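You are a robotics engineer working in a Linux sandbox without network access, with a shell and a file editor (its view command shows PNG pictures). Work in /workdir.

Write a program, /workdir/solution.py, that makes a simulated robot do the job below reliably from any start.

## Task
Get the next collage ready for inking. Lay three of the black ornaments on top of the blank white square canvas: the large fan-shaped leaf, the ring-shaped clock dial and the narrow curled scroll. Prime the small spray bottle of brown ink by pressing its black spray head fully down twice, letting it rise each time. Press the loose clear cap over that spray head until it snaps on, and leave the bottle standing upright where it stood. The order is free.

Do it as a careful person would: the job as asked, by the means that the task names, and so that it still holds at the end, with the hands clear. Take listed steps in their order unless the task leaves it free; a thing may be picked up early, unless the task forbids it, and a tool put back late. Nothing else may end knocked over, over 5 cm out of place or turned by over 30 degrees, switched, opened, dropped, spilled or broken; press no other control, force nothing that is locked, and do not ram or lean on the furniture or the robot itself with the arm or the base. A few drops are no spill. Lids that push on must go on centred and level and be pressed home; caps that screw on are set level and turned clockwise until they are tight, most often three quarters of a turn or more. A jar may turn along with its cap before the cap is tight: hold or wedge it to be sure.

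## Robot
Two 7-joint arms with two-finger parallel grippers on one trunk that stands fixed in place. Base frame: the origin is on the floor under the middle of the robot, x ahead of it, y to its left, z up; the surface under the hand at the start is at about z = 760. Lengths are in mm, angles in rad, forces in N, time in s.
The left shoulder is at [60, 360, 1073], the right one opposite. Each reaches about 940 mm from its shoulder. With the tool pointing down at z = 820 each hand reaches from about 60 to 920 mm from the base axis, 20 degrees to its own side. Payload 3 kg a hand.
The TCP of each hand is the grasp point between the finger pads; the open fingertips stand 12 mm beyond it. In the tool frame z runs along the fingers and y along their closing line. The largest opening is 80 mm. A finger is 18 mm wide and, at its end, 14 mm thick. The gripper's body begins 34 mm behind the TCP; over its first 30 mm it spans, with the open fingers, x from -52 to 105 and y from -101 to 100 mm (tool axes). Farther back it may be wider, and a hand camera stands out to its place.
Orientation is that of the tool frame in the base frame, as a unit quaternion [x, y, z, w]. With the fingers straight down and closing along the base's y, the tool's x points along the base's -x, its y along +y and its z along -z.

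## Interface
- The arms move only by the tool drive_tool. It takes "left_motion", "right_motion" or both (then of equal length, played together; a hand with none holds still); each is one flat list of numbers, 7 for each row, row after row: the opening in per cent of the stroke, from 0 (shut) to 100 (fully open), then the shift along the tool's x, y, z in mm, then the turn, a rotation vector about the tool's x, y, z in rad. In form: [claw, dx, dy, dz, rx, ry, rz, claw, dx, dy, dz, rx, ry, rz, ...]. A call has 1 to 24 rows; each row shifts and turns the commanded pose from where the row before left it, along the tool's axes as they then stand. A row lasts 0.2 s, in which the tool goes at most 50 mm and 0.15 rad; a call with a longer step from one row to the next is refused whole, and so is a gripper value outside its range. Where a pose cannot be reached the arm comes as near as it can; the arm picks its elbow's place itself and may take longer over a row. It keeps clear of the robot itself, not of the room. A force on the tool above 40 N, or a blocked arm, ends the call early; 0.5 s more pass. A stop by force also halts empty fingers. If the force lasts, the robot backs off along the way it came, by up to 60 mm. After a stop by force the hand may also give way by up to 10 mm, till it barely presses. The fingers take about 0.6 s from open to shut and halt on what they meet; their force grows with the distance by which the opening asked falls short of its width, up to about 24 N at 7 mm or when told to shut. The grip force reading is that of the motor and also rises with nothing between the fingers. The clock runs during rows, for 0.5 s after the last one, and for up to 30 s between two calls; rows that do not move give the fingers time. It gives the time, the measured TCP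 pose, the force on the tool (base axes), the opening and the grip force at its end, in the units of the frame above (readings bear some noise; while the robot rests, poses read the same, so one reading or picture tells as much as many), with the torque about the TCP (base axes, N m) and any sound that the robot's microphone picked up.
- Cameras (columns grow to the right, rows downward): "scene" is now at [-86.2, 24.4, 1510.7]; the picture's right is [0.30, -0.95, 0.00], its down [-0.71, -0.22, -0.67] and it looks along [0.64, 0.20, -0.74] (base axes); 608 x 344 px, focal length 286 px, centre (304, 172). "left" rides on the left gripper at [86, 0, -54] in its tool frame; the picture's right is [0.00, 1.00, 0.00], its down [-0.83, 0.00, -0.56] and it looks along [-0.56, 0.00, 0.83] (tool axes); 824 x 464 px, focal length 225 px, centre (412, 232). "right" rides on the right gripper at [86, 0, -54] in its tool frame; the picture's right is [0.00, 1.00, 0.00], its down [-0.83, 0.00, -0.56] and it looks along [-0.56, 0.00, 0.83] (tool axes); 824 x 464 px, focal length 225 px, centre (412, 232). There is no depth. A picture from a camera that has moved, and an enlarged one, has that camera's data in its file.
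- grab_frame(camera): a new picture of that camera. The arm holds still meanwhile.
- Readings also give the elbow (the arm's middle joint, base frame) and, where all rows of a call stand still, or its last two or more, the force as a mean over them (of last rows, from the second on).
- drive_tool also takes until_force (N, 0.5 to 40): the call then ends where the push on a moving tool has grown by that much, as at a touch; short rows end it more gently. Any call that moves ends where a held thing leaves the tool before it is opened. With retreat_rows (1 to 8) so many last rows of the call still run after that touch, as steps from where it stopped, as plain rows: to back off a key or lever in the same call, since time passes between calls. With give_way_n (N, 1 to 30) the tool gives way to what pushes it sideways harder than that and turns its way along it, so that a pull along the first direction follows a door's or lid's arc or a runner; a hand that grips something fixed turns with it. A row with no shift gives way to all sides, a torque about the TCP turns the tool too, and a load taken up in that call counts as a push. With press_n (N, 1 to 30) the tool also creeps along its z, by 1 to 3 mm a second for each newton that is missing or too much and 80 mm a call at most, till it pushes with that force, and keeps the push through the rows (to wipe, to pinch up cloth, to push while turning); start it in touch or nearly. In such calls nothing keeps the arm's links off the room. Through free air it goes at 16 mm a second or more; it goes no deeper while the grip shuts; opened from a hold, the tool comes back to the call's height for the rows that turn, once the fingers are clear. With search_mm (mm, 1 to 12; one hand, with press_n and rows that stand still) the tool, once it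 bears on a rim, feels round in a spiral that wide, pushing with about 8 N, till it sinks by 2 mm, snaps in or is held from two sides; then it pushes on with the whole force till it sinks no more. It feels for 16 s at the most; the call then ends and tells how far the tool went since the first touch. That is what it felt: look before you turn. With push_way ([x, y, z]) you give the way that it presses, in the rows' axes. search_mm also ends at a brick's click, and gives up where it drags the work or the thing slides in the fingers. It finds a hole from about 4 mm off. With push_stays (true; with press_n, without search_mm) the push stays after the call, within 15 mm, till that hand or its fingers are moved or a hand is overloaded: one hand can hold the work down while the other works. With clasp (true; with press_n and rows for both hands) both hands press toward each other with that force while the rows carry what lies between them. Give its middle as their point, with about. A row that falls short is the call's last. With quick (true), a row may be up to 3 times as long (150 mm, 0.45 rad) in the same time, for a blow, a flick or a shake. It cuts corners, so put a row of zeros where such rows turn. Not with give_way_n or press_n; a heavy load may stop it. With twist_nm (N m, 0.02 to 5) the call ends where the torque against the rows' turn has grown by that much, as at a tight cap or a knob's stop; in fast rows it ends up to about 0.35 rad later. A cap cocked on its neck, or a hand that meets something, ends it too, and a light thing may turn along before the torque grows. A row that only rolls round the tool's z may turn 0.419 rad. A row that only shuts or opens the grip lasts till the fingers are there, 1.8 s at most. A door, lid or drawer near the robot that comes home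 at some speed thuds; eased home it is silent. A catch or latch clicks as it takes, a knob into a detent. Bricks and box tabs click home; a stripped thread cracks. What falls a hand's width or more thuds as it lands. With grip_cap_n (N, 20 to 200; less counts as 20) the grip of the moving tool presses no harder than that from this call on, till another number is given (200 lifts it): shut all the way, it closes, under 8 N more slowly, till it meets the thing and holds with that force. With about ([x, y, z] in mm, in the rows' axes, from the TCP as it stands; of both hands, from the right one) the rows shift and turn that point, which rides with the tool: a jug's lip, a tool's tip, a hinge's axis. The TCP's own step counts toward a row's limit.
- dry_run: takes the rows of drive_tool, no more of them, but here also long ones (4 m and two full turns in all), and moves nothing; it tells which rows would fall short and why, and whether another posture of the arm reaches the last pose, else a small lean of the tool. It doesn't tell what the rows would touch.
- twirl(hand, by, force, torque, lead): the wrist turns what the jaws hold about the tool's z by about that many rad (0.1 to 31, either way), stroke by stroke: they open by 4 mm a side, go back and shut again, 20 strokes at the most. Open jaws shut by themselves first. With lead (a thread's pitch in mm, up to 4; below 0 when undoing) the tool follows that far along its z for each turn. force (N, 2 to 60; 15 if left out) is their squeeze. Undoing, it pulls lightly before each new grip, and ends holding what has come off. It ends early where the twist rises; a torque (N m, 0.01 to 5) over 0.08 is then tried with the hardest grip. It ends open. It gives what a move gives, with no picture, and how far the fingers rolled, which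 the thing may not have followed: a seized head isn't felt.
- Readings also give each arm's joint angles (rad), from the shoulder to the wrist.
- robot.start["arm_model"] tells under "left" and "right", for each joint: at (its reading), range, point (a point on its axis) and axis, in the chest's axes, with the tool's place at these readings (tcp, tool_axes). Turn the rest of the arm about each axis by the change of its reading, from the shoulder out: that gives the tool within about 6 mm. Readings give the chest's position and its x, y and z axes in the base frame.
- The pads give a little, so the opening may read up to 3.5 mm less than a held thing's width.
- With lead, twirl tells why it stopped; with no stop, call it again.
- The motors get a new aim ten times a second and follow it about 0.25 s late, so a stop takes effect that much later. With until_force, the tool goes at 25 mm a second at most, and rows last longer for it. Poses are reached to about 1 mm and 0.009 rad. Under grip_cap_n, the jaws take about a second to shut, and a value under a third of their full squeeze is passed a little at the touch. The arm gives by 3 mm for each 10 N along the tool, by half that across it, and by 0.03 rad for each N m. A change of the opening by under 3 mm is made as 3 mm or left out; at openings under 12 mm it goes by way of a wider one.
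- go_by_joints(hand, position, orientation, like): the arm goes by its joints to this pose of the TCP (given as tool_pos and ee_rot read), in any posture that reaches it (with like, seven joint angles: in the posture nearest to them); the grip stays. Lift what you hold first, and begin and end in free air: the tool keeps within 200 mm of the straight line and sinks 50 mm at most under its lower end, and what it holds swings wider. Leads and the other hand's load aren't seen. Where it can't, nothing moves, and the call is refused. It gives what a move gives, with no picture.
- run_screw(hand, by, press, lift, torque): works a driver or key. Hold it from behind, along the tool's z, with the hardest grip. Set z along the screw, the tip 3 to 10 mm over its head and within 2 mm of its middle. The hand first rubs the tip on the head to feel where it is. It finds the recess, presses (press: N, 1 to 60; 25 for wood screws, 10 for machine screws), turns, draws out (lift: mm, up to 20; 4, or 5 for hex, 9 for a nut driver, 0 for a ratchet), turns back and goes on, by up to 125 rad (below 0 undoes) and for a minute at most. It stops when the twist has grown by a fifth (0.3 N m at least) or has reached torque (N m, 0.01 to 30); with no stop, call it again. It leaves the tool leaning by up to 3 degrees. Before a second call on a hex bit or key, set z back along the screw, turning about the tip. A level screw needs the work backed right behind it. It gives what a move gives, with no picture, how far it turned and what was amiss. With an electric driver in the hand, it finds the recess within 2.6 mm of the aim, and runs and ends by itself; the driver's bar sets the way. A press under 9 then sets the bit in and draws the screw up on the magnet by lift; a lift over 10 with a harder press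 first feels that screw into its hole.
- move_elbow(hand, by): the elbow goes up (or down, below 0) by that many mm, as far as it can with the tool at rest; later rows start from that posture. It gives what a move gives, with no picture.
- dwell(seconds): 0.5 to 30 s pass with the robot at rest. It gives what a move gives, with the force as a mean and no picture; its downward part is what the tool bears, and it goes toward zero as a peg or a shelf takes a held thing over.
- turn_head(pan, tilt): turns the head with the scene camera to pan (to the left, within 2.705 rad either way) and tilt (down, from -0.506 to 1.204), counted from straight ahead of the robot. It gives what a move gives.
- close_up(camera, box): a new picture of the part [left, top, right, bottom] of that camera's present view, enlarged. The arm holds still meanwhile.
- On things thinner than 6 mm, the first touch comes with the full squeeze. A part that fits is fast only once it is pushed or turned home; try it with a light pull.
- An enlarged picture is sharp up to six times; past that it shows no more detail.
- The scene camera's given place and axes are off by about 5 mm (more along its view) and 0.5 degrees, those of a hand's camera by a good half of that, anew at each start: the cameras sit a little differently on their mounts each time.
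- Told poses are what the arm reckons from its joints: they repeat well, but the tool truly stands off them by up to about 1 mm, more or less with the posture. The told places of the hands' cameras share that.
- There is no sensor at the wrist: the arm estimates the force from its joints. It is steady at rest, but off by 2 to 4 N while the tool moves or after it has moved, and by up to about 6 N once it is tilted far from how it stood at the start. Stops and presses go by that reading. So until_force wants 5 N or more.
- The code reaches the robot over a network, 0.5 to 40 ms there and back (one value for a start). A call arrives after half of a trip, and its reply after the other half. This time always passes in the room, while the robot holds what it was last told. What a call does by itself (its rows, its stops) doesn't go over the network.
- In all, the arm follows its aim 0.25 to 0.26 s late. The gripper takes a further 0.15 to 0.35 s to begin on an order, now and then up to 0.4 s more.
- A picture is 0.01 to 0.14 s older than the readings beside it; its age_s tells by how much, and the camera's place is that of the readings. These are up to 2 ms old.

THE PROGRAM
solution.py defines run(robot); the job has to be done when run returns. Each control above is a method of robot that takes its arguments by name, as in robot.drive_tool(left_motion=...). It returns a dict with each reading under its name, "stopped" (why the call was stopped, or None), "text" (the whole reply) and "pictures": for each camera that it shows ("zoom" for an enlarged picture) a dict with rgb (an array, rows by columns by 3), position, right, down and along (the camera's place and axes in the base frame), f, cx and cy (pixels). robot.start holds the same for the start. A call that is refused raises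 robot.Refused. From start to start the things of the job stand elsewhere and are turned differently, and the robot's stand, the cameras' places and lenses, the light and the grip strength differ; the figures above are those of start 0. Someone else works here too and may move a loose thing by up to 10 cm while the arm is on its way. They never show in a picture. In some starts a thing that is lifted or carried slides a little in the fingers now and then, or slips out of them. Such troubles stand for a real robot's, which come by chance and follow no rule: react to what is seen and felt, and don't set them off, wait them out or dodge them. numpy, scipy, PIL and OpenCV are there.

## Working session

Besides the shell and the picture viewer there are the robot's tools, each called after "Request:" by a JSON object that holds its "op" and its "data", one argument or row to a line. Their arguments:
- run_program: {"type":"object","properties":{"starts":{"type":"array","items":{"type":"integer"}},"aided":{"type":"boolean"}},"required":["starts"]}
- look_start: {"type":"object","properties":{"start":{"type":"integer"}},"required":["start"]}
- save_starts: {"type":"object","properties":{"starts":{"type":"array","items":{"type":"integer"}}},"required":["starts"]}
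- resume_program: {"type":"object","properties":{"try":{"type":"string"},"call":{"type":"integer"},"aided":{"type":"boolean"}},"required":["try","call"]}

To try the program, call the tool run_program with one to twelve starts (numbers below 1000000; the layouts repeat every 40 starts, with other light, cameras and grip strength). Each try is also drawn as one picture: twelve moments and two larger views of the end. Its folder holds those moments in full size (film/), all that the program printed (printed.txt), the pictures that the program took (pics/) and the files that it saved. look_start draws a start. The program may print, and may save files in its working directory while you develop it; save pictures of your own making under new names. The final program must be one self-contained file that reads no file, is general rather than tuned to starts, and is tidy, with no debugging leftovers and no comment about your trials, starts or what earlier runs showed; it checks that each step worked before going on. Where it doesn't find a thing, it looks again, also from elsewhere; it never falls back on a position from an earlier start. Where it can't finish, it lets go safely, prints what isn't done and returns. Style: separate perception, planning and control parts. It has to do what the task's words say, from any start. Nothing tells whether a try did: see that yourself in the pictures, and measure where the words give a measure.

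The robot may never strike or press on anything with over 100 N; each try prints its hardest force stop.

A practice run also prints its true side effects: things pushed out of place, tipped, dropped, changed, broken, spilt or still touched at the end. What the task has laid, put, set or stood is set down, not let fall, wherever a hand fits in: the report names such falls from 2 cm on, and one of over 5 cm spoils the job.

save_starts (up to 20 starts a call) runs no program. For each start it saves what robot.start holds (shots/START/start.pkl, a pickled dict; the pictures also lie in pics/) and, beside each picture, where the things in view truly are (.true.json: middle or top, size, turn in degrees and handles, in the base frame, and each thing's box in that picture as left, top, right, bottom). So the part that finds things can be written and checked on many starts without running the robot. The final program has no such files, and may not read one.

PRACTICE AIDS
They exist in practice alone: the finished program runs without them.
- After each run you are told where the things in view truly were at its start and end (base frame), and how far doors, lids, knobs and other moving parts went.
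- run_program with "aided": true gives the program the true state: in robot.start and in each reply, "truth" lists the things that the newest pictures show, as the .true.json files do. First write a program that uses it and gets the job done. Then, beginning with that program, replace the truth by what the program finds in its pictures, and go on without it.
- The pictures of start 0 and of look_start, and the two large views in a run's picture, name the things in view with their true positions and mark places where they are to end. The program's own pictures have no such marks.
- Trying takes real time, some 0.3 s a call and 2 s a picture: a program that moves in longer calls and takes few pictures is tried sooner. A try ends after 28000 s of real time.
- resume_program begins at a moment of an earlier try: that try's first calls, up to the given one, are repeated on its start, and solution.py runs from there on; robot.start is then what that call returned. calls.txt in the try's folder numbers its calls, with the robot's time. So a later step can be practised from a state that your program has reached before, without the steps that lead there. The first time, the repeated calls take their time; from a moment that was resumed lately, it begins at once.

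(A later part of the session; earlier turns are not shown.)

```bash
cd /workdir; cat p/1_geom.py p/3_plan.py
```

```text
"""Lays three ornaments on the canvas, primes the brown spray bottle and snaps its cap on."""

from collections import namedtuple
from contextlib import suppress
from functools import partial

import cv2
import numpy as np
from scipy import ndimage
from scipy.optimize import least_squares, minimize
from scipy.spatial.transform import Rotation

# ======================================================================
# Geometry (mm, rad, N; base frame unless said otherwise)
# ======================================================================

TABLE_Z = 760.0
WORK_AREA = np.array([170.0, -620.0]), np.array([960.0, 620.0])
CLEAR_Z = TABLE_Z + 170.0                           # with the TCP this high, the hand passes over everything

COLLAR_Z, COLLAR_RADIUS = TABLE_Z + 76.0, 13.2      # the widest black part of the bottle
SPIGOT_Z, SPIGOT_LENGTH = TABLE_Z + 88.0, 7.0       # the part that the cap slides onto
HEAD_Z, HEAD_RADIUS, HEAD_TRAVEL = TABLE_Z + 104.0, 7.2, 5.0
BOTTLE_RADIUS = 15.0
CAP_HEIGHT, CAP_RADIUS = 31.0, 11.2
CAP_TOP_Z = TABLE_Z + CAP_HEIGHT - 1.0

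TOOL_DOWN = np.diag([-1.0, 1.0, -1.0])
SIGNS = {"left": 1.0, "right": -1.0}
SHOULDERS = {side: np.array([60.0, sign * 360.0, 1073.0]) for side, sign in SIGNS.items()}
TIP, PAD, FINGER = 12.3, 18.0, 14.0                 # a finger's length beyond the TCP, its width and thickness
STROKE = 80.0


def turn(vector):
    return Rotation.from_rotvec(vector).as_matrix()


def turn2(angle):
    c, s = np.cos(angle), np.sin(angle)
    return np.array([[c, -s], [s, c]])


def heading(angle):
    return np.array([np.cos(angle), np.sin(angle)])


def wrap(angle):
    return (angle + np.pi) % (2 * np.pi) - np.pi


def at_height(xy, z):
    """Points of the plan (..., 2) lifted to the height z."""
    xy = np.asarray(xy, float)[..., :2]
    return np.concatenate([xy, np.broadcast_to(z, xy.shape[:-1])[..., None]], axis=-1)


def square(centre, half):
    return at_height(centre[:2] + half * np.array([[-1.0, -1.0], [-1.0, 1.0], [1.0, 1.0], [1.0, -1.0]]), centre[2])


def hull(points):
    return cv2.convexHull(points[:, :2].astype(np.float32))[:, 0]


class Pose:
    """A tool pose: the TCP, the heading that its camera looks along, and a lean off the vertical."""

    def __init__(self, point, yaw=0.0, lean=(0.0, 0.0)):
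        self.point = np.array(point, float)
        self.yaw = float(yaw)
        self.lean = np.array(lean, float)

    @classmethod
    def from_axes(cls, point, axes):
        swing = np.cross([0.0, 0.0, -1.0], axes[:, 2])
        size = np.linalg.norm(swing)
        swing = swing * (np.arctan2(size, -axes[2, 2]) / size if size > 1e-9 else 0.0)
        flat = turn(-swing) @ axes @ TOOL_DOWN
        return cls(point, np.arctan2(flat[1, 0], flat[0, 0]), swing[:2])

    @classmethod
    def pitched(cls, point, yaw, pitch):
        """A pose that leans about the closing line of the fingers."""
        return cls(point, yaw, pitch * heading(yaw + np.pi / 2))

    @property
    def axes(self):
        return turn([*self.lean, 0.0]) @ turn([0.0, 0.0, self.yaw]) @ TOOL_DOWN

    def place(self, points):
        """Where points that ride with the tool are."""
        return self.point + points @ self.axes.T

    def moved(self, shift):
        return Pose(self.point + shift, self.yaw, self.lean)

    def raised(self, by):
        return self.moved([0.0, 0.0, by])

    def at_z(self, z):
        return Pose(at_height(self.point, z), self.yaw, self.lean)

    def step_to(self, other):
        """The shift and turn, in this pose's axes, that lead to another pose."""
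        axes = self.axes.T
        return [*axes @ (other.point - self.point), *Rotation.from_matrix(axes @ other.axes).as_rotvec()]

    def toward(self, other, share):
        return Pose(self.point + share * (other.point - self.point),
                    self.yaw + share * (other.yaw - self.yaw),
                    self.lean + share * (other.lean - self.lean))


class Patch:
    """A rectangle of the plan as a raster: rows run along x, columns along y."""

    def __init__(self, low, high, step):
        self.low, self.step = np.array(low, float), float(step)
        self.shape = tuple(np.round((np.array(high) - self.low) / step).astype(int) + 1)

    @classmethod
    def around(cls, centre, half, step):
        return cls(np.array(centre[:2]) - half, np.array(centre[:2]) + half, step)

    def points(self):
        return self.to_plan(np.stack(np.indices(self.shape), axis=-1))

    def to_plan(self, cells):
        return self.low + np.asarray(cells) * self.step

    def to_cells(self, xy):
        return (np.asarray(xy)[..., :2] - self.low) / self.step

    def sample(self, raster, xy, outside=0.0):
        cells = np.moveaxis(self.to_cells(xy), -1, 0)
        return ndimage.map_coordinates(raster, cells, order=1, cval=outside)

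    def fill(self, outline):
        raster = np.zeros(self.shape, np.uint8)
        corners = np.round(self.to_cells(outline)[:, ::-1] * 16).astype(np.int32)
        return cv2.fillPoly(raster, [corners], 1, shift=4).astype(bool)


class View:
    """A picture with its camera. The columns of axes are the picture's right, its down and its line of sight."""

    def __init__(self, rgb, position, axes, focal, centre):
        self.rgb, self.position, self.axes = rgb, np.array(position, float), np.array(axes, float)
        self.focal, self.centre = float(focal), np.array(centre, float)

    @classmethod
    def from_picture(cls, picture):
        axes = np.column_stack([picture["right"], picture["down"], picture["along"]])
        return cls(picture["rgb"], picture["position"], Rotation.from_matrix(axes).as_matrix(),
                   picture["f"], (picture["cx"], picture["cy"]))

    def corrected(self, mount_error):
        """The view with its camera shifted and turned (six numbers, in the camera's own axes)."""
        return View(self.rgb, self.position + self.axes @ mount_error[:3],
                    self.axes @ turn(mount_error[3:]), self.focal, self.centre)

    def project(self, points):
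        local = (np.asarray(points, float) - self.position) @ self.axes
        return self.centre + self.focal * local[..., :2] / np.maximum(local[..., 2:], 1e-3)

    def on_plane(self, pixels, z):
        rays = at_height((np.asarray(pixels, float) - self.centre) / self.focal, 1.0) @ self.axes.T
        return self.position[:2] + rays[..., :2] * ((z - self.position[2]) / rays[..., 2:])

    def slide_to(self, points, z):
        """Where the lines of sight through these points meet the level plane z."""
        rays = np.asarray(points, float) - self.position
        return self.position[:2] + rays[..., :2] * ((z - self.position[2]) / rays[..., 2:])

    def sees(self, points, border=1.0):
        pixels = self.project(points)
        return np.all((pixels > border) & (pixels < np.array(self.rgb.shape[1::-1]) - border), axis=-1)

    def plan(self, patch, z):
        """The picture as it would lie on the level plane z, and where it covers the patch."""
        points = at_height(patch.points(), z)
        pixels = (self.project(points) - 0.5).astype(np.float32)
        source = self.rgb.astype(np.float32)
        shrink = np.median(np.linalg.norm(np.diff(pixels[:, patch.shape[1] // 2], axis=0), axis=-1))
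        if shrink > 1.5:
            source = cv2.GaussianBlur(source, (0, 0), min(0.4 * shrink, 5.0))
        return cv2.remap(source, pixels, None, cv2.INTER_LINEAR, borderMode=cv2.BORDER_REPLICATE), self.sees(points)


# ======================================================================
# Planning
# ======================================================================

Grip = namedtuple("Grip", "middle angle width cost")
Pick = namedtuple("Pick", "side pose pitch width opening rim")
Hold = namedtuple("Hold", "pose slide")

YAWS = np.radians(np.arange(0, 360, 10))
PITCHES = (0.0, -0.05, 0.05, -0.1, 0.1, -0.17, 0.17, -0.26, 0.26, -0.38, 0.38, 0.52)
LEANS = (0.0, -0.06, 0.06, -0.12, 0.12, -0.18, 0.18)


def shortfall(room, wanted, least):
    """A cost that is 0 with all the room that is wanted, grows to 1, and is forbidding under the least."""
    return np.clip((wanted - room) / (wanted - least), 0, None) + 20.0 * (room < least)


def azimuth(side, points):
    away = np.asarray(points)[..., :2] - SHOULDERS[side][:2]
    return np.arctan2(away[..., 1], away[..., 0])


def middle_yaw(side, points):
    """The heading of a hand at these points that has its last joint in the middle of its range."""
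    return azimuth(side, points) - SIGNS[side] * np.pi / 4


def plain_posture(side, pose):
    """Joint angles near those that reach a pose with the elbow straight over the arm."""
    sign, bearing = SIGNS[side], azimuth(side, pose.point)
    return np.array([-sign * bearing, 0.0, 0.0, 2.0, 0.0, 1.0, sign * (pose.yaw - bearing)])


def wound(side, pose):
    """The pose with its heading counted the way round that the wrist can turn."""
    middle = middle_yaw(side, pose.point)
    return Pose(pose.point, middle + wrap(pose.yaw - middle), pose.lean)


def reach(side, pose, points=None):
    """The room to spare, in mm, when an arm takes this pose, or its orientation at the given points."""
    points = pose.point if points is None else points
    along = pose.axes[:, 2]
    arm = points - 207.0 * along - SHOULDERS[side]
    height = arm @ along
    radius = np.linalg.norm(arm - np.multiply.outer(height, along), axis=-1) - 88.0
    stretched = 719.0 - np.hypot(radius, height)
    folded = np.minimum(np.hypot(radius, np.maximum(arm[..., 2], 0.0)) - 190.0, radius - 120.0)
    twisted = 150.0 * (2.65 - abs(wrap(pose.yaw - middle_yaw(side, points))))
    crossed = np.linalg.norm((points - SHOULDERS[side] * [1, -1, 1])[..., :2], axis=-1) - 360.0
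    return np.min([stretched, folded, twisted, crossed], axis=0)


def within_reach(side, pose):
    """The pose, leaning outward as little as it takes for the arm to get there."""
    outward = -heading(azimuth(side, pose.point) + np.pi / 2)
    poses = [Pose(pose.point, pose.yaw, pose.lean + size * outward) for size in np.arange(0.0, 0.6, 0.05)]
    return max(poses, key=lambda leaning: min(reach(side, leaning), 10.0))


def backed_off(pose):
    """The pose drawn back along its fingers to the clear height."""
    along = pose.axes[:, 2]
    return pose.moved(along * min((CLEAR_Z - pose.point[2]) / along[2], 0.0))


def bottle_gap(bottle, pose, points=None):
    """The gap between the bottle and the hand in this pose, or in its orientation at the given points."""
    points = pose.point if points is None else points
    if bottle is None:
        return np.full(points.shape[:-1], np.inf)
    axis = at_height(np.tile(bottle[:2], (7, 1)), np.linspace(TABLE_Z, HEAD_Z, 7))
    local = (axis - points[..., None, :]) @ pose.axes
    boxes = (([-52, -101, -300], [105, 101, -34]), ([-35, -66, -34], [35, 66, TIP]))
    return np.min([np.linalg.norm(local - np.clip(local, low, high), axis=-1).min(axis=-1)
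                   for low, high in boxes], axis=0) - BOTTLE_RADIUS


def tip_depth(pitch):
    """How far the lowest corner of the fingers lies under the TCP."""
    return TIP * np.cos(pitch) + PAD / 2 * abs(np.sin(pitch))


def grip_pose(middle, yaw, pitch):
    """The pose that has the low part of the fingers' ends at a point."""
    pose = Pose.pitched(middle, yaw, pitch)
    low_side = -np.sign(pose.axes[2, 0]) * max(PAD / 2 - 1.0 / max(abs(pitch), 0.1), 0.0)
    return pose.moved(at_height(-pose.axes @ [low_side, 0.0, TIP], tip_depth(pitch)))


def finger_prints(width, opening):
    """Points of the plan that the fingers sweep between these openings, ahead and to the left of the TCP."""
    across = np.linspace(width / 2 + 1.0, opening / 2 + FINGER, 6)
    return np.array([(ahead, side * left) for ahead in np.linspace(-PAD / 2, PAD / 2, 5)
                     for left in across for side in (-1, 1)])


def pinch(rim, angle, offset):
    """Where flat pads meet an outline from both sides, and by how much their contacts miss each other."""
    local = rim @ turn2(angle)
    strip = local[abs(local[:, 0] - offset) <= PAD / 2]
    low, high = strip[:, 1].min(), strip[:, 1].max()
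    one, other = strip[strip[:, 1] < low + 0.7, 0], strip[strip[:, 1] > high - 0.7, 0]
    return low, high, max(one.min() - other.max(), other.min() - one.max(), 0.0)


def grips_of(shape):
    """For each direction, the pinch of a shape that is the least upset by a small error."""
    convex = densify(hull(shape.rim), 1.0)
    grips = []
    for angle in np.radians(np.arange(0, 180, 5)):
        options = []
        for offset in np.arange(-10.0, 11.0, 2.0):
            low, high, _ = pinch(shape.rim, angle, offset)
            near = np.array([pinch(rim, angle, offset + error) for rim in (shape.rim, convex) for error in (-3, 3)])
            cost = (abs(near[:, :2] - [low, high]).max() / 1.5 + 8 * near[:, 2].mean() / (high - low)
                    + abs(offset) / 10 + (high - low) / 25)
            options.append(Grip(turn2(angle) @ [offset, (low + high) / 2], angle, high - low, cost))
        grips.append(min(options, key=lambda grip: grip.cost))
    best = min(grip.cost for grip in grips)
    return [grip._replace(cost=grip.cost - best) for grip in grips
            if grip.width < STROKE - 11.0 and grip.cost < best + 3.0]


class Floor:
    """The free room in the plan round a place, between the things that lie there."""

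    def __init__(self, centre, things, half=160.0):
        self.patch = Patch.around(centre, half, 1.0)
        taken = np.zeros(self.patch.shape, bool)
        taken[0, 0] = True
        for thing in things:
            taken |= self.patch.fill(hull(thing.rim))
        self.distance = signed_distance(taken, self.patch.step)

    def gap(self, points):
        return self.patch.sample(self.distance, points, outside=100.0).min(axis=-1)


def plan_place(pick, canvas, others, bottle, spacing=3.0):
    """The cost and pose of the best place on the canvas for a held ornament, as far into a corner as is safe.

    The hand leans a little, with the ornament, where the arm would not get there otherwise.
    """
    floor = Floor(canvas.centre, others)
    steps = np.arange(-51.0, 52.0, spacing)
    slots = np.stack(np.meshgrid(steps, steps), axis=-1).reshape(-1, 2)
    points = at_height(canvas.centre[:2] + slots @ turn2(canvas.angle).T, Canvas.TOP + tip_depth(pick.pitch))
    outward = azimuth(pick.side, canvas.centre)
    options = []
    for yaw in YAWS:
        level = Pose.pitched(np.zeros(3), yaw, pick.pitch)
        rim = level.place(pick.rim[::5])[:, :2]
        fingers = finger_prints(pick.width, pick.width + 8.0) @ turn2(yaw).T
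        margin = canvas.margin(points[:, None, :2] + rim).min(axis=-1)
        here, margin = points[margin > 2.0], margin[margin > 2.0]
        cost = (2 * shortfall(margin, 9.0, 3.0) + 2 * shortfall(floor.gap(here[:, None, :2] + rim), 8.0, 2.0)
                + shortfall(floor.gap(here[:, None, :2] + fingers), 6.0, 1.5)
                + 1.0 - np.linalg.norm(here[:, :2] + rim.mean(axis=0) - canvas.centre[:2], axis=-1) / 50.0
                + 0.03 * abs(wrap(yaw - pick.pose.yaw)))
        for lean in LEANS:
            dip = (lean * np.vstack([rim, fingers]) @ heading(outward)).max()
            pose = Pose([0.0, 0.0, dip], yaw, level.lean + lean * heading(outward + np.pi / 2))
            total = (cost + 6.0 * abs(lean) + 0.1 * dip + 2 * shortfall(reach(pick.side, pose, here), 22.0, 3.0)
                     + 2 * shortfall(bottle_gap(bottle, pose, here), 30.0, 5.0))
            options.append((total.min(), pose.moved(here[total.argmin()])))
    return min(options, key=lambda option: option[0])


def plan_pick(ornament, canvas, others, bottle, failed, at_work):
    """The choice of arm, grip and lean that best carries an ornament to the canvas.

    Grips like those in failed are avoided, and the arm that is at work is preferred.
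    """
    floor = Floor(ornament.centre, others + [canvas] * int(canvas.margin(ornament.centre) < 0.0))
    groups = {}
    for grip in grips_of(ornament.shape):
        middle = ornament.place(grip.middle[None])[0]
        ahead = ornament.spin @ heading(grip.angle)
        opening = min(grip.width + 10.0, STROKE)
        for yaw in np.arctan2(ahead[1], ahead[0]) + np.array([0.0, np.pi]):
            fingers = middle[:2] + finger_prints(grip.width, opening) @ turn2(yaw).T
            cost = (grip.cost + 2 * shortfall(floor.gap(fingers), 8.0, 0.5)
                    + 12.0 * max(abs(ornament.tip @ heading(yaw)) - 0.05, 0.0)
                    + sum(2.0 for other in failed if abs(np.sin(yaw - other.pose.yaw)) < 0.3))
            for pitch in PITCHES:
                pose = grip_pose(middle - [0.0, 0.0, ornament.shape.thickness / 2], yaw, pitch)
                rim = at_height(ornament.rim - pose.point, -tip_depth(pitch)) @ pose.axes
                for side in SHOULDERS:
                    total = (cost + 22.0 * abs(pitch) + shortfall(reach(side, pose), 20.0, 4.0)
                             + 2 * shortfall(bottle_gap(bottle, pose), 30.0, 5.0) + 0.3 * (side != at_work)
                             + 0.03 * abs(wrap(yaw - middle_yaw(side, middle))))
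                    pick = Pick(side, pose, pitch, grip.width, opening, rim)
                    groups.setdefault((side, pitch), []).append((total, pick))
    best = (np.inf, None)
    for cost, pick in sorted((min(group, key=lambda o: o[0]) for group in groups.values()), key=lambda o: o[0]):
        if cost < best[0]:
            best = min(best, (cost + plan_place(pick, canvas, others, bottle, 6.0)[0], pick), key=lambda o: o[0])
    return best[1]


def plan_holds(side, pick, sheet, ring, others, bottle):
    """Ways, the best first, for a hand to hold a sheet down while a picked ring is slid wholly past its edge."""
    floor, rim = Floor(ring.centre, others, 330.0), sheet.rim - ring.centre[:2]
    options = []
    for point in sheet.bare:
        distance = np.linalg.norm(ring.centre[:2] - point)
        way = (ring.centre[:2] - point) / distance
        ahead, aside = (rim @ turn2(np.arctan2(way[1], way[0]))).T
        slide = ahead[abs(aside) < 40.0].max(initial=0.0) + ring.shape.outline.max() + 8.0
        stretch = max(10.0 - reach(pick.side, pick.pose.moved(at_height(slide * way, 24.0))), 0.0)
        for pitch in (-0.3, 0.0):
            pose = grip_pose(at_height(point, Sheet.TOP), azimuth(side, point), pitch)
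            cost = (2 * shortfall(distance, 240.0, 170.0) + shortfall(floor.gap(point[None]), 40.0, 22.0)
                    + shortfall(reach(side, pose), 40.0, 8.0) + shortfall(bottle_gap(bottle, pose), 30.0, 8.0)
                    + shortfall(-slide, -80.0, -130.0) + stretch / 50.0 + pitch)
            options.append((cost, Hold(pose, slide * way)))
    return [hold for cost, hold in sorted(options, key=lambda option: option[0]) if cost < 19.0]


def may_be_caught(ornament, canvas):
    """Whether an ornament beside the canvas is a ring that runs under something or is held up off the table."""
    return (ornament.shape.round and canvas.margin(ornament.centre) < 0.0
            and (ornament.covered is not None or ornament.centre[2] > TABLE_Z + 4.0))


def lies_well(ornament, canvas, others):
    """Whether an ornament lies flat and wholly on the canvas, and on none of the others."""
    log('  lies', ornament.centre[2] - Canvas.TOP, np.linalg.norm(ornament.tip), canvas.margin(ornament.rim).min(), Floor(ornament.centre, others).gap(ornament.rim))  #DEV
    lower = [other for other in others if other.centre[2] < ornament.centre[2]]
    return (abs(ornament.centre[2] - Canvas.TOP) < 7.0 and np.linalg.norm(ornament.tip) < 0.2
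            and canvas.margin(ornament.rim).min() > 1.0 and Floor(ornament.centre, lower).gap(ornament.rim) > -1.5)


def plan_cap_pick(side, cap, bottle):
    """The pose that grips the standing cap near its top with the hand clear of the bottle."""
    def cost(option):
        pose, pitch = option
        return (4.0 * abs(pitch) + shortfall(reach(side, pose), 40.0, 5.0)
                + shortfall(reach(side, pose, at_height(bottle, SPIGOT_Z + 20.0)), 40.0, 5.0)
                + 2 * shortfall(bottle_gap(bottle, pose), 35.0, 2.0))

    poses = [(Pose.pitched(at_height(cap, TABLE_Z + CAP_HEIGHT - 6.0), yaw, pitch), pitch)
             for yaw in YAWS for pitch in (0.0, -0.2, -0.4, -0.6)]
    return min(poses, key=cost)[0]


def plan_route(side, start, goal):
    """Poses from start to goal that swing round the shoulder, and so never come too near it."""
    goal = wound(side, goal)
    angles = azimuth(side, [start.point, goal.point])
    radii = np.linalg.norm((np.array([start.point, goal.point]) - SHOULDERS[side])[:, :2], axis=1)
    length = np.hypot(radii.max() * (angles[1] - angles[0]), radii[1] - radii[0])
    count = int(max(length / 43.0, abs(goal.yaw - start.yaw) / 0.135)) + 1
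    route = []
    for share in np.arange(1, count + 1) / count:
        pose = start.toward(goal, share)
        pose.point[:2] = SHOULDERS[side][:2] + radii @ [1 - share, share] * heading(angles @ [1 - share, share])
        route.append(pose)
    return route


def plan_carry_height(side, start, goal, bottle):
    """A low height to carry a thing at, or a greater one where the way leads past the bottle."""
    low = TABLE_Z + 70.0
    route = plan_route(side, start.at_z(low), goal.at_z(low))
    return low if min(bottle_gap(bottle, pose) for pose in route) > 25.0 else CLEAR_Z - 20.0
```

```bash
cd /workdir; cat p/4_ctl.py p/9_dev.py; cat build.sh
```

```text
# ======================================================================
# Control
# ======================================================================

class Trouble(Exception):
    """A step did not work out."""


class Missing(Trouble):
    """A thing is nowhere on the table."""


def grips_something(readings, side):
    return readings[f"{side}_gripper_force"] > 8.0 and readings[f"{side}_width"] > 4.0


def false_alarm(readings):
    """Whether a move was stopped for a thing that left a hand, although the hand still grips it."""
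    reason = readings["stopped"] or ""
    return "left the tool" in reason and all(grips_something(readings, side) for side in SIGNS if f"{side} hand" in reason)


class Arm:
    """One arm with its gripper and camera."""

    def __init__(self, robot, side):
        self.robot, self.side, self.readings = robot, side, robot.start
        self.opening, self.sounds, self.taken = STROKE, [], None
        self.lens = View.from_picture(robot.start["pictures"][side])
        pose = self.pose
        self.eye, self.eye_axes = pose.axes.T @ (self.lens.position - pose.point), pose.axes.T @ self.lens.axes
        self.mount_error = np.zeros(6)

    def read(self, name):
        return np.array(self.readings[f"{self.side}_{name}"], float)

    @property
    def pose(self):
        return wound(self.side, Pose.from_axes(self.read("tool_pos"), Rotation.from_quat(self.read("ee_rot")).as_matrix()))

    @property
    def push(self):
        return self.read("ft_force")[2]

    @property
    def width(self):
        return float(self.read("width"))

    @property
    def squeeze(self):
        return float(self.read("gripper_force"))

    @property
    def holds(self):
        return grips_something(self.readings, self.side)

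    def heard(self, sound):
        return any(sound in line for line in self.sounds)

    def drive(self, steps, **options):
        """Plays steps (shift and turn in the tool's axes). Returns why they were cut short, or None."""
        for first in range(0, len(steps), 24):
            rows = [float(v) for step in steps[first:first + 24] for v in (100 * self.opening / STROKE, *step)]
            try:
                self.readings = self.robot.drive_tool(**{f"{self.side}_motion": rows}, **options)
            except self.robot.Refused as refusal:
                raise Trouble(f"a move was refused: {refusal}") from refusal
            self.sounds += [line for line in self.readings["text"].splitlines() if line.startswith("heard")]
            note(self)  #DEV
            if self.readings["stopped"]:
                return self.readings["stopped"]
        return None

    def steps_through(self, goals, pace):
        steps, here = [], self.pose
        for goal in goals:
            goal = wound(self.side, goal)
            angle = abs(goal.yaw - here.yaw) + np.linalg.norm(goal.lean - here.lean)
            count = int(max(np.linalg.norm(goal.point - here.point) / pace, angle / 0.14)) + 1
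            poses = [here.toward(goal, share) for share in np.linspace(0, 1, count + 1)]
            steps += [a.step_to(b) for a, b in zip(poses, poses[1:])]
            here = goal
        return steps

    def follow(self, goals, pace, rest=0, **options):
        """Moves in straight lines, pace mm to a row, and rests for some rows. Returns why it stopped, or None."""
        for _ in range(8):
            stopped = self.drive(self.steps_through(goals, pace) + [np.zeros(6)] * rest, **options)
            if not false_alarm(self.readings):
                break
            distances = [np.linalg.norm(goal.point - self.pose.point) for goal in goals]
            goals = goals[np.argmin(distances):] if goals else goals
        return stopped

    def go(self, *goals, pace=45.0, rest=0):
        stopped = self.follow(goals, pace, rest)
        if stopped:
            raise Trouble(f"the {self.side} arm was stopped: {stopped}")
        if goals and np.linalg.norm(self.pose.point - goals[-1].point) > 25.0:
            raise Trouble(f"the {self.side} arm does not get to its goal")

    def can_come_to(self, pose):
        """Whether the arm could come in along its fingers to a pose, clear of the other arm."""
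        poses = [self.pose, *plan_route(self.side, self.pose, backed_off(pose))[::3], backed_off(pose), pose]
        rows = [float(v) for a, b in zip(poses, poses[1:]) for v in (0.0, *a.step_to(b))]
        return "fall short" not in self.robot.dry_run(**{f"{self.side}_motion": rows})["text"]

    def straighten(self):
        """Brings an elbow that has wandered far aside back over the arm, before a joint comes to its end."""
        like = plain_posture(self.side, self.pose)
        STATE['swivel'] = max(STATE.get('swivel', 0), abs(self.read("joint angles") - like)[[0, 2]].max())  #DEV
        if abs(self.read("joint angles") - like)[[0, 2]].max() > 1.3:
            log('straighten', self.side, self.pose.point, self.read("joint angles"))  #DEV
            self.follow([self.pose.at_z(max(self.pose.point[2], CLEAR_Z + 70.0))], 45.0)
            with suppress(self.robot.Refused):
                self.readings = self.robot.go_by_joints(hand=self.side, position=self.read("tool_pos").tolist(),
                                                        orientation=self.read("ee_rot").tolist(), like=like.tolist())
            log('   ->', self.pose.point, self.read("joint angles"))  #DEV

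    def travel(self, goal, height=CLEAR_Z):
        """Rises to the height, crosses the table and comes down to the goal."""
        if not self.holds:
            self.straighten()
        start = self.pose
        start = start.at_z(max(start.point[2], height))
        self.go(start, *plan_route(self.side, start, goal.at_z(max(goal.point[2], height))), goal, rest=2)

    def settle(self, goal, within=0.5):
        for _ in range(4):
            if np.linalg.norm(self.pose.point - goal.point) < within:
                return
            self.go(goal, pace=15.0, rest=1)
        if np.linalg.norm(self.pose.point - goal.point) > 3.0:
            raise Trouble(f"the {self.side} arm does not get to its goal")

    def feel(self, goal, force=6.0, pace=2.0):
        """Moves gently toward the goal. Tells whether it touched something on the way."""
        stopped = self.follow([goal], pace, until_force=force)
        if stopped and "force" not in stopped:
            raise Trouble(f"the {self.side} arm was stopped: {stopped}")
        return bool(stopped)

    def press(self, done, unloaded, limit, pace=1.3):
        """Presses straight down in small steps until done(), or until it pushes with the limit."""
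        start = self.pose
        while not done() and self.push - unloaded < limit and start.point[2] - self.pose.point[2] < 15.0:
            if self.follow([self.pose.moved([*0.7 * (start.point - self.pose.point)[:2], -pace])], 5.0):
                return

    def ease_off(self, unloaded):
        for _ in range(4):
            if self.push - unloaded < 3.0:
                return
            self.go(self.pose.raised((self.push - unloaded) / 2.6), pace=4.0)

    def jaws(self, opening):
        self.opening = float(np.clip(opening, 0.0, STROKE))
        self.go(rest=2)

    def shut_on(self, width):
        """Shuts the fingers with all their force. Tells whether they hold a thing of about this width."""
        self.taken = self.pose
        self.jaws(0.0)
        return abs(self.width - width) < 4.5

    def pinch(self, width):
        """Closes the fingers step by step on a thing of about this width. Tells whether they hold it."""
        self.taken = self.pose
        for opening in np.arange(width + 1.6, width - 19.0, -3.2):
            self.opening = min(opening, STROKE)
            stopped = self.drive([np.zeros(6)] * 2)
            log('  pinch', opening, self.width, self.squeeze, self.pose.point[2] - TIP, self.push)  #DEV
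            if (stopped and "left the tool" not in stopped) or self.width < width - 9.0:
                return False
            if self.holds and (self.squeeze > 19.0 or self.width - self.opening > 5.5):
                return True
        return False

    def withdraw(self):
        self.go(self.pose.raised(12.0), pace=6.0)
        self.go(within_reach(self.side, self.pose.at_z(max(self.pose.point[2], CLEAR_Z))))

    def recover(self):
        """Gets clear after a trouble. What the hand still holds is set down where it was taken."""
        for _ in range(4):
            with suppress(Trouble):
                self.withdraw()
                if self.holds:
                    self.straighten()
                    self.travel(self.taken.raised(20.0))
                    self.feel(self.taken.raised(1.5), force=5.0)
                    self.jaws(self.width + 12.0)
                    self.withdraw()
                return

    def hold_down(self, pose):
        """Comes in along the fingers and presses their shut tips on the table."""
        self.jaws(0.0)
        self.travel(backed_off(pose))
        self.go(pose.raised(12.0), pace=30.0, rest=1)
        unloaded = self.push
        self.feel(pose.raised(-6.0))
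        self.press(lambda: False, unloaded, limit=10.0, pace=2.0)

    def leave(self):
        self.go(self.pose.raised(12.0), pace=6.0)
        self.go(backed_off(self.pose))
        self.park()

    def park(self):
        sign = SIGNS[self.side]
        self.travel(Pose([200.0, sign * 680.0, 1100.0], sign))

    def with_eye_at(self, eye, yaw, pitch=0.0):
        pose = Pose.pitched(eye, yaw, pitch)
        return pose.moved(-pose.axes @ self.eye)

    def viewing_pose(self, point, height, back=0.0, aside=(0.0,)):
        """A pose from which the camera looks down on a point, and that it can step aside from."""
        def cost(pose):
            steps = at_height(np.outer(aside, heading(pose.yaw + np.pi / 2)), 0.0)
            return (shortfall(reach(self.side, pose, pose.point + steps).min(), 50.0, 8.0)
                    + 0.1 * abs(wound(self.side, pose).yaw - self.pose.yaw) + 5.0 * np.linalg.norm(pose.lean))

        return min((self.with_eye_at(at_height(point[:2] - back * heading(yaw), height), yaw, pitch)
                    for yaw in YAWS for pitch in (0.0, -0.15, 0.15, -0.3, -0.5)), key=cost)

    def look(self, points):
        """An enlarged view of the part of the camera's picture that holds these points."""
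        pose, size = self.pose, np.array(self.lens.rgb.shape[1::-1], float)
        camera = View(None, pose.point + pose.axes @ self.eye, pose.axes @ self.eye_axes, self.lens.focal, self.lens.centre)
        pixels = np.clip(camera.project(points), 0, size)
        half = size / 2 * max(np.max(np.ptp(pixels, axis=0) / size), 1 / 6)
        middle = np.clip((pixels.min(axis=0) + pixels.max(axis=0)) / 2, half, size - half)
        reply = self.robot.close_up(camera=self.side, box=[int(round(v)) for v in (*(middle - half), *(middle + half))])
        return keep(reply, View.from_picture(reply["pictures"]["zoom"]).corrected(self.mount_error))  #DEV
        return View.from_picture(reply["pictures"]["zoom"]).corrected(self.mount_error)

    def calibrate(self):
        """Finds how the camera sits on the hand by viewing the work surface from several sides."""
        sign = SIGNS[self.side]
        for x, y in ((620.0, 60.0), (680.0, 150.0), (560.0, -10.0)):
            spot, views = np.array([x, sign * y, TABLE_Z + 1.0]), []
            for yaw, height, back in ((0.9, 260, 0), (-0.5, 220, 120), (-1.9, 320, 20), (-3.2, 240, 40)):
                eye = at_height(spot[:2] - back * heading(sign * yaw), TABLE_Z + height)
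                self.travel(self.with_eye_at(eye, sign * yaw))
                views.append(self.look(square(spot, 75.0)))
            error = fit_mount_error(views, spot)
            if error is not None:
                self.mount_error = error
                return


Target = namedtuple("Target", "name search inspect least")


def in_each(search):
    return lambda views: merge([candidate for view in views for candidate in search(view)])


class Scout:
    """Shares the table between the arms and finds things with their cameras."""

    def __init__(self, robot):
        self.arms = {side: Arm(robot, side) for side in SHOULDERS}
        self.at_work, self.overview = "right", []
        self.targets = {
            "canvas": Target("canvas", partial(search_panel, Canvas), self.inspect_canvas, 0.45),
            "paper": Target("paper", partial(search_panel, Sheet), self.inspect_sheet, 0.3),
            "bottle": Target("bottle", in_each(search_bottle), self.inspect_bottle, 0.6),
            "cap": Target("cap", in_each(search_cap), self.inspect_cap, 1.1),
            **{shape.name: Target(shape.name, in_each(partial(search_ornament, shape)),
                                  partial(self.inspect_ornament, shape), 0.75 * shape.least) for shape in SHAPES}}

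    @property
    def arm(self):
        return self.arms[self.at_work]

    @property
    def other_arm(self):
        return next(arm for side, arm in self.arms.items() if side != self.at_work)

    def use(self, side):
        if side != self.at_work:
            self.arm.park()
            self.at_work = side
        return self.arms[side]

    def arm_for(self, *points):
        """The arm that reaches all these points with the most ease, or the one that holds something."""
        def cost(side):
            room = min(reach(side, Pose(point, middle_yaw(side, point))) for point in points)
            return max(60.0 - room, 0.0) + 10.0 * (side != self.at_work)

        return self.arm if self.arm.holds else self.use(min(SHOULDERS, key=cost))

    def survey(self):
        """Calibrates both cameras and takes wide views of the table."""
        for side, y in (("left", 240.0), ("right", -220.0)):
            arm = self.use(side)
            arm.calibrate()
            for x in (640.0, 450.0, 260.0):
                arm.travel(arm.with_eye_at([x, y, TABLE_Z + 420.0], 0.0))
                corners = [[x + ahead, y + left] for ahead in (-75, 150) for left in (-270, 270)]
                self.overview.append(arm.look(at_height(corners, TABLE_Z)))

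    def look_around(self, place, half=150.0):
        """A view from right above that takes in the surroundings of a place."""
        place = at_height(place, TABLE_Z)
        arm = self.arm_for(at_height(place, TABLE_Z + 200.0))
        arm.travel(arm.viewing_pose(place, TABLE_Z + 340.0, back=half - 75.0))
        return arm.look(square(place, half))

    def likely_places(self, target, last, around):
        def best_in(views, count):
            found = target.search(views)[:count] if views else []
            log('search', target.name, [(round(s, 2), p[:2].round()) for s, p in found])  #DEV
            return [place for score, place in found if score > target.least]

        if last is not None:
            yield last
            yield from best_in([self.look_around(last)], 3)
        yield from best_in(self.overview, 3)
        stations = [np.array([x, y]) for x in (300.0, 450.0, 600.0, 750.0) for y in np.arange(-450.0, 451.0, 180.0)]
        start = next(place[:2] for place in (last, around, np.array([500.0, 0.0])) if place is not None)
        for station in sorted(stations, key=lambda station: np.linalg.norm(station - start)):
            yield from best_in([self.look_around(station)], 2)

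    def find(self, name, last=None, around=None):
        """Looks for a thing where it last was, then near there, then all over the table."""
        target, tried = self.targets[name], []
        for place in self.likely_places(target, last, around):
            if sum(np.linalg.norm(place[:2] - other[:2]) < 15.0 for other in tried) < 2:
                tried.append(place)
                found = target.inspect(place)
                if found is not None:
                    return found
        raise Missing(f"the {name} was not found")

    def inspect_sheet(self, place):
        view = self.look_around(place, 190.0)
        sheet = locate_panel(Sheet, view, place)
        log('sheet', sheet and (sheet.centre, np.degrees(sheet.angle), sheet.match))  #DEV
        if sheet is None or sheet.match < 0.35:
            return None
        sheet.bare = bare_paper(view, sheet)
        return sheet

    def inspect_canvas(self, place):
        arm = self.arm_for(at_height(place, TABLE_Z + 200.0))
        arm.travel(arm.viewing_pose(place, TABLE_Z + 300.0, back=80.0))
        canvas = locate_panel(Canvas, arm.look(square(at_height(place, Canvas.TOP), 125.0)), place)
        log('canvas', canvas and (canvas.centre, np.degrees(canvas.angle), canvas.match), true('blank canvas'))  #DEV
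        return canvas if canvas is not None and canvas.match > 0.55 else None

    def inspect_disc(self, place, radius):
        """The centre of a dark disc, seen from exactly above it."""
        arm = self.arm_for(place)
        for _ in range(3):
            arm.travel(arm.viewing_pose(place, max(place[2] + 190.0, CLEAR_Z + 55.0)))
            centre, size, match = locate_disc(arm.look(square(place, 26.0)), place, radius, 12.0)
            log('disc', centre, size, match, true('brown ink mister' if radius > 12 else 'brown ink mister clear overcap'))  #DEV
            if match < 0.35:
                return None
            if np.linalg.norm(centre - place) < 2.5:
                return centre if match > 0.55 and abs(size - radius) < 1.0 else None
            place = centre
        return None

    def inspect_cap(self, place):
        return self.inspect_disc(place, CAP_RADIUS)

    def inspect_bottle(self, place):
        centre = self.inspect_disc(place, COLLAR_RADIUS)
        if centre is None:
            return None
        arm = self.arm
        arm.travel(arm.pose.moved(at_height(-80.0 * heading(arm.pose.yaw), 0.0)))
        return centre if self.still_there("bottle", centre, 4.0) else None

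    def still_there(self, name, place, within):
        """Whether the camera, from where it is now, shows the bottle or the cap at this place."""
        corners = np.vstack([square(at_height(place, z), 30.0) for z in (TABLE_Z, place[2] + 20.0)])
        target = self.targets[name]
        found = target.search([self.arm.look(corners)])
        log('still', name, [(round(s, 2), (p - place)[:2].round(1)) for s, p in found[:3]])  #DEV
        return any(score > 0.45 * target.least and np.linalg.norm((spot - place)[:2]) < within for score, spot in found)

    def inspect_ornament(self, shape, place):
        arm = self.arm_for(place)
        pose = arm.viewing_pose(place, CLEAR_Z + 60.0, back=15.0, aside=(-80.0, 0.0, 80.0))
        arm.travel(pose)
        views = [arm.look(square(place, 58.0))]
        guess = locate_ornament(shape, views, place, 58.0)
        log('glance', shape.name, guess and (guess.centre, guess.match))  #DEV
        if guess is None or guess.match < 0.7 * shape.least:
            return None
        for aside in (-80.0, 80.0):
            arm.travel(pose.moved(at_height(aside * heading(pose.yaw + np.pi / 2), 0.0)))
            views.append(arm.look(square(guess.centre, 50.0)))
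        ornament = locate_ornament(shape, views, guess.centre, 50.0)
        log('ornament', shape.name, ornament and (ornament.centre, np.degrees(ornament.tip), ornament.match), true(shape.name))  #DEV
        return ornament if ornament is not None and ornament.match > shape.least else None


import pickle, time
np.set_printoptions(precision=2, suppress=True, legacy='1.25')
LOG = open('log.txt', 'w'); STATE = {'t': 0.0, 'truth': {}, 'views': []}
JOB = ('acanthus leaf ornament', 'blank canvas', 'clock dial ornament', 'scroll ornament', 'brown ink mister', 'brown ink mister clear overcap')
def fmt(x):
    if isinstance(x, (float, np.floating)): return f'{x:.2f}'
    if isinstance(x, np.ndarray) and x.ndim == 0: return f'{float(x):.2f}'
    if isinstance(x, (tuple, list, np.ndarray)): return '(' + ' '.join(fmt(v) for v in x).replace('.00', '') + ')'
    return str(x)
def log(*a): print(f"{STATE['t']:.0f}", *map(fmt, a), file=LOG, flush=True)
def absorb(r):
    for t in r.get('truth') or []:
        old = STATE['truth'].get(t['name'])
        if old and 'centre' in t and np.linalg.norm(np.subtract(t['centre'], old['centre'])) > 4 and t['name'] in JOB:
            log('   [truth]', t['name'], old['centre'], '->', t['centre'], t.get('tilt'))
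        STATE['truth'][t['name']] = t
def note(arm):
    r = arm.readings; STATE['t'] = r['time_s']; STATE['pose'] = (arm.side, arm.pose.point, arm.pose.axes)
    extra = [l[:150] for l in r['text'].split('\n') if 'reach' in l or l.startswith('heard')]
    if extra or (r['stopped'] and 'as much as was asked' not in r['stopped']): log('   !!', arm.side, r[arm.side + '_tool_pos'], r['stopped'], extra)
    import re
    m = re.search(r'limit at (\d+) N', r['stopped'] or '')
    if m and int(m.group(1)) > 300: raise SystemError('blow-up')
def keep(reply, view):
    absorb(reply); STATE['views'].append(dict(position=view.position, axes=view.axes, focal=view.focal, centre=view.centre, t=STATE['t'], pose=STATE.get('pose')))
    pickle.dump(STATE['views'], open('views.pkl', 'wb'))
    return view
def true(name):
    for n, t in STATE['truth'].items():
        if n == name or (name in n and 'ornament' in n): return ('true', t['centre'], t.get('yaw'), t.get('tilt'))
    return ''
def finish(): log('end', STATE.get('swivel'))
#!/bin/bash
# build.sh dev|final
cd /workdir
if [ "$1" = final ]; then cat p/[1-5]_*.py | grep -v '#DEV$' > solution.py; else cat p/[1-5]_*.py p/9_dev.py > solution.py; fi
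python -m pyflakes solution.py 2>/dev/null; python -m py_compile solution.py
```

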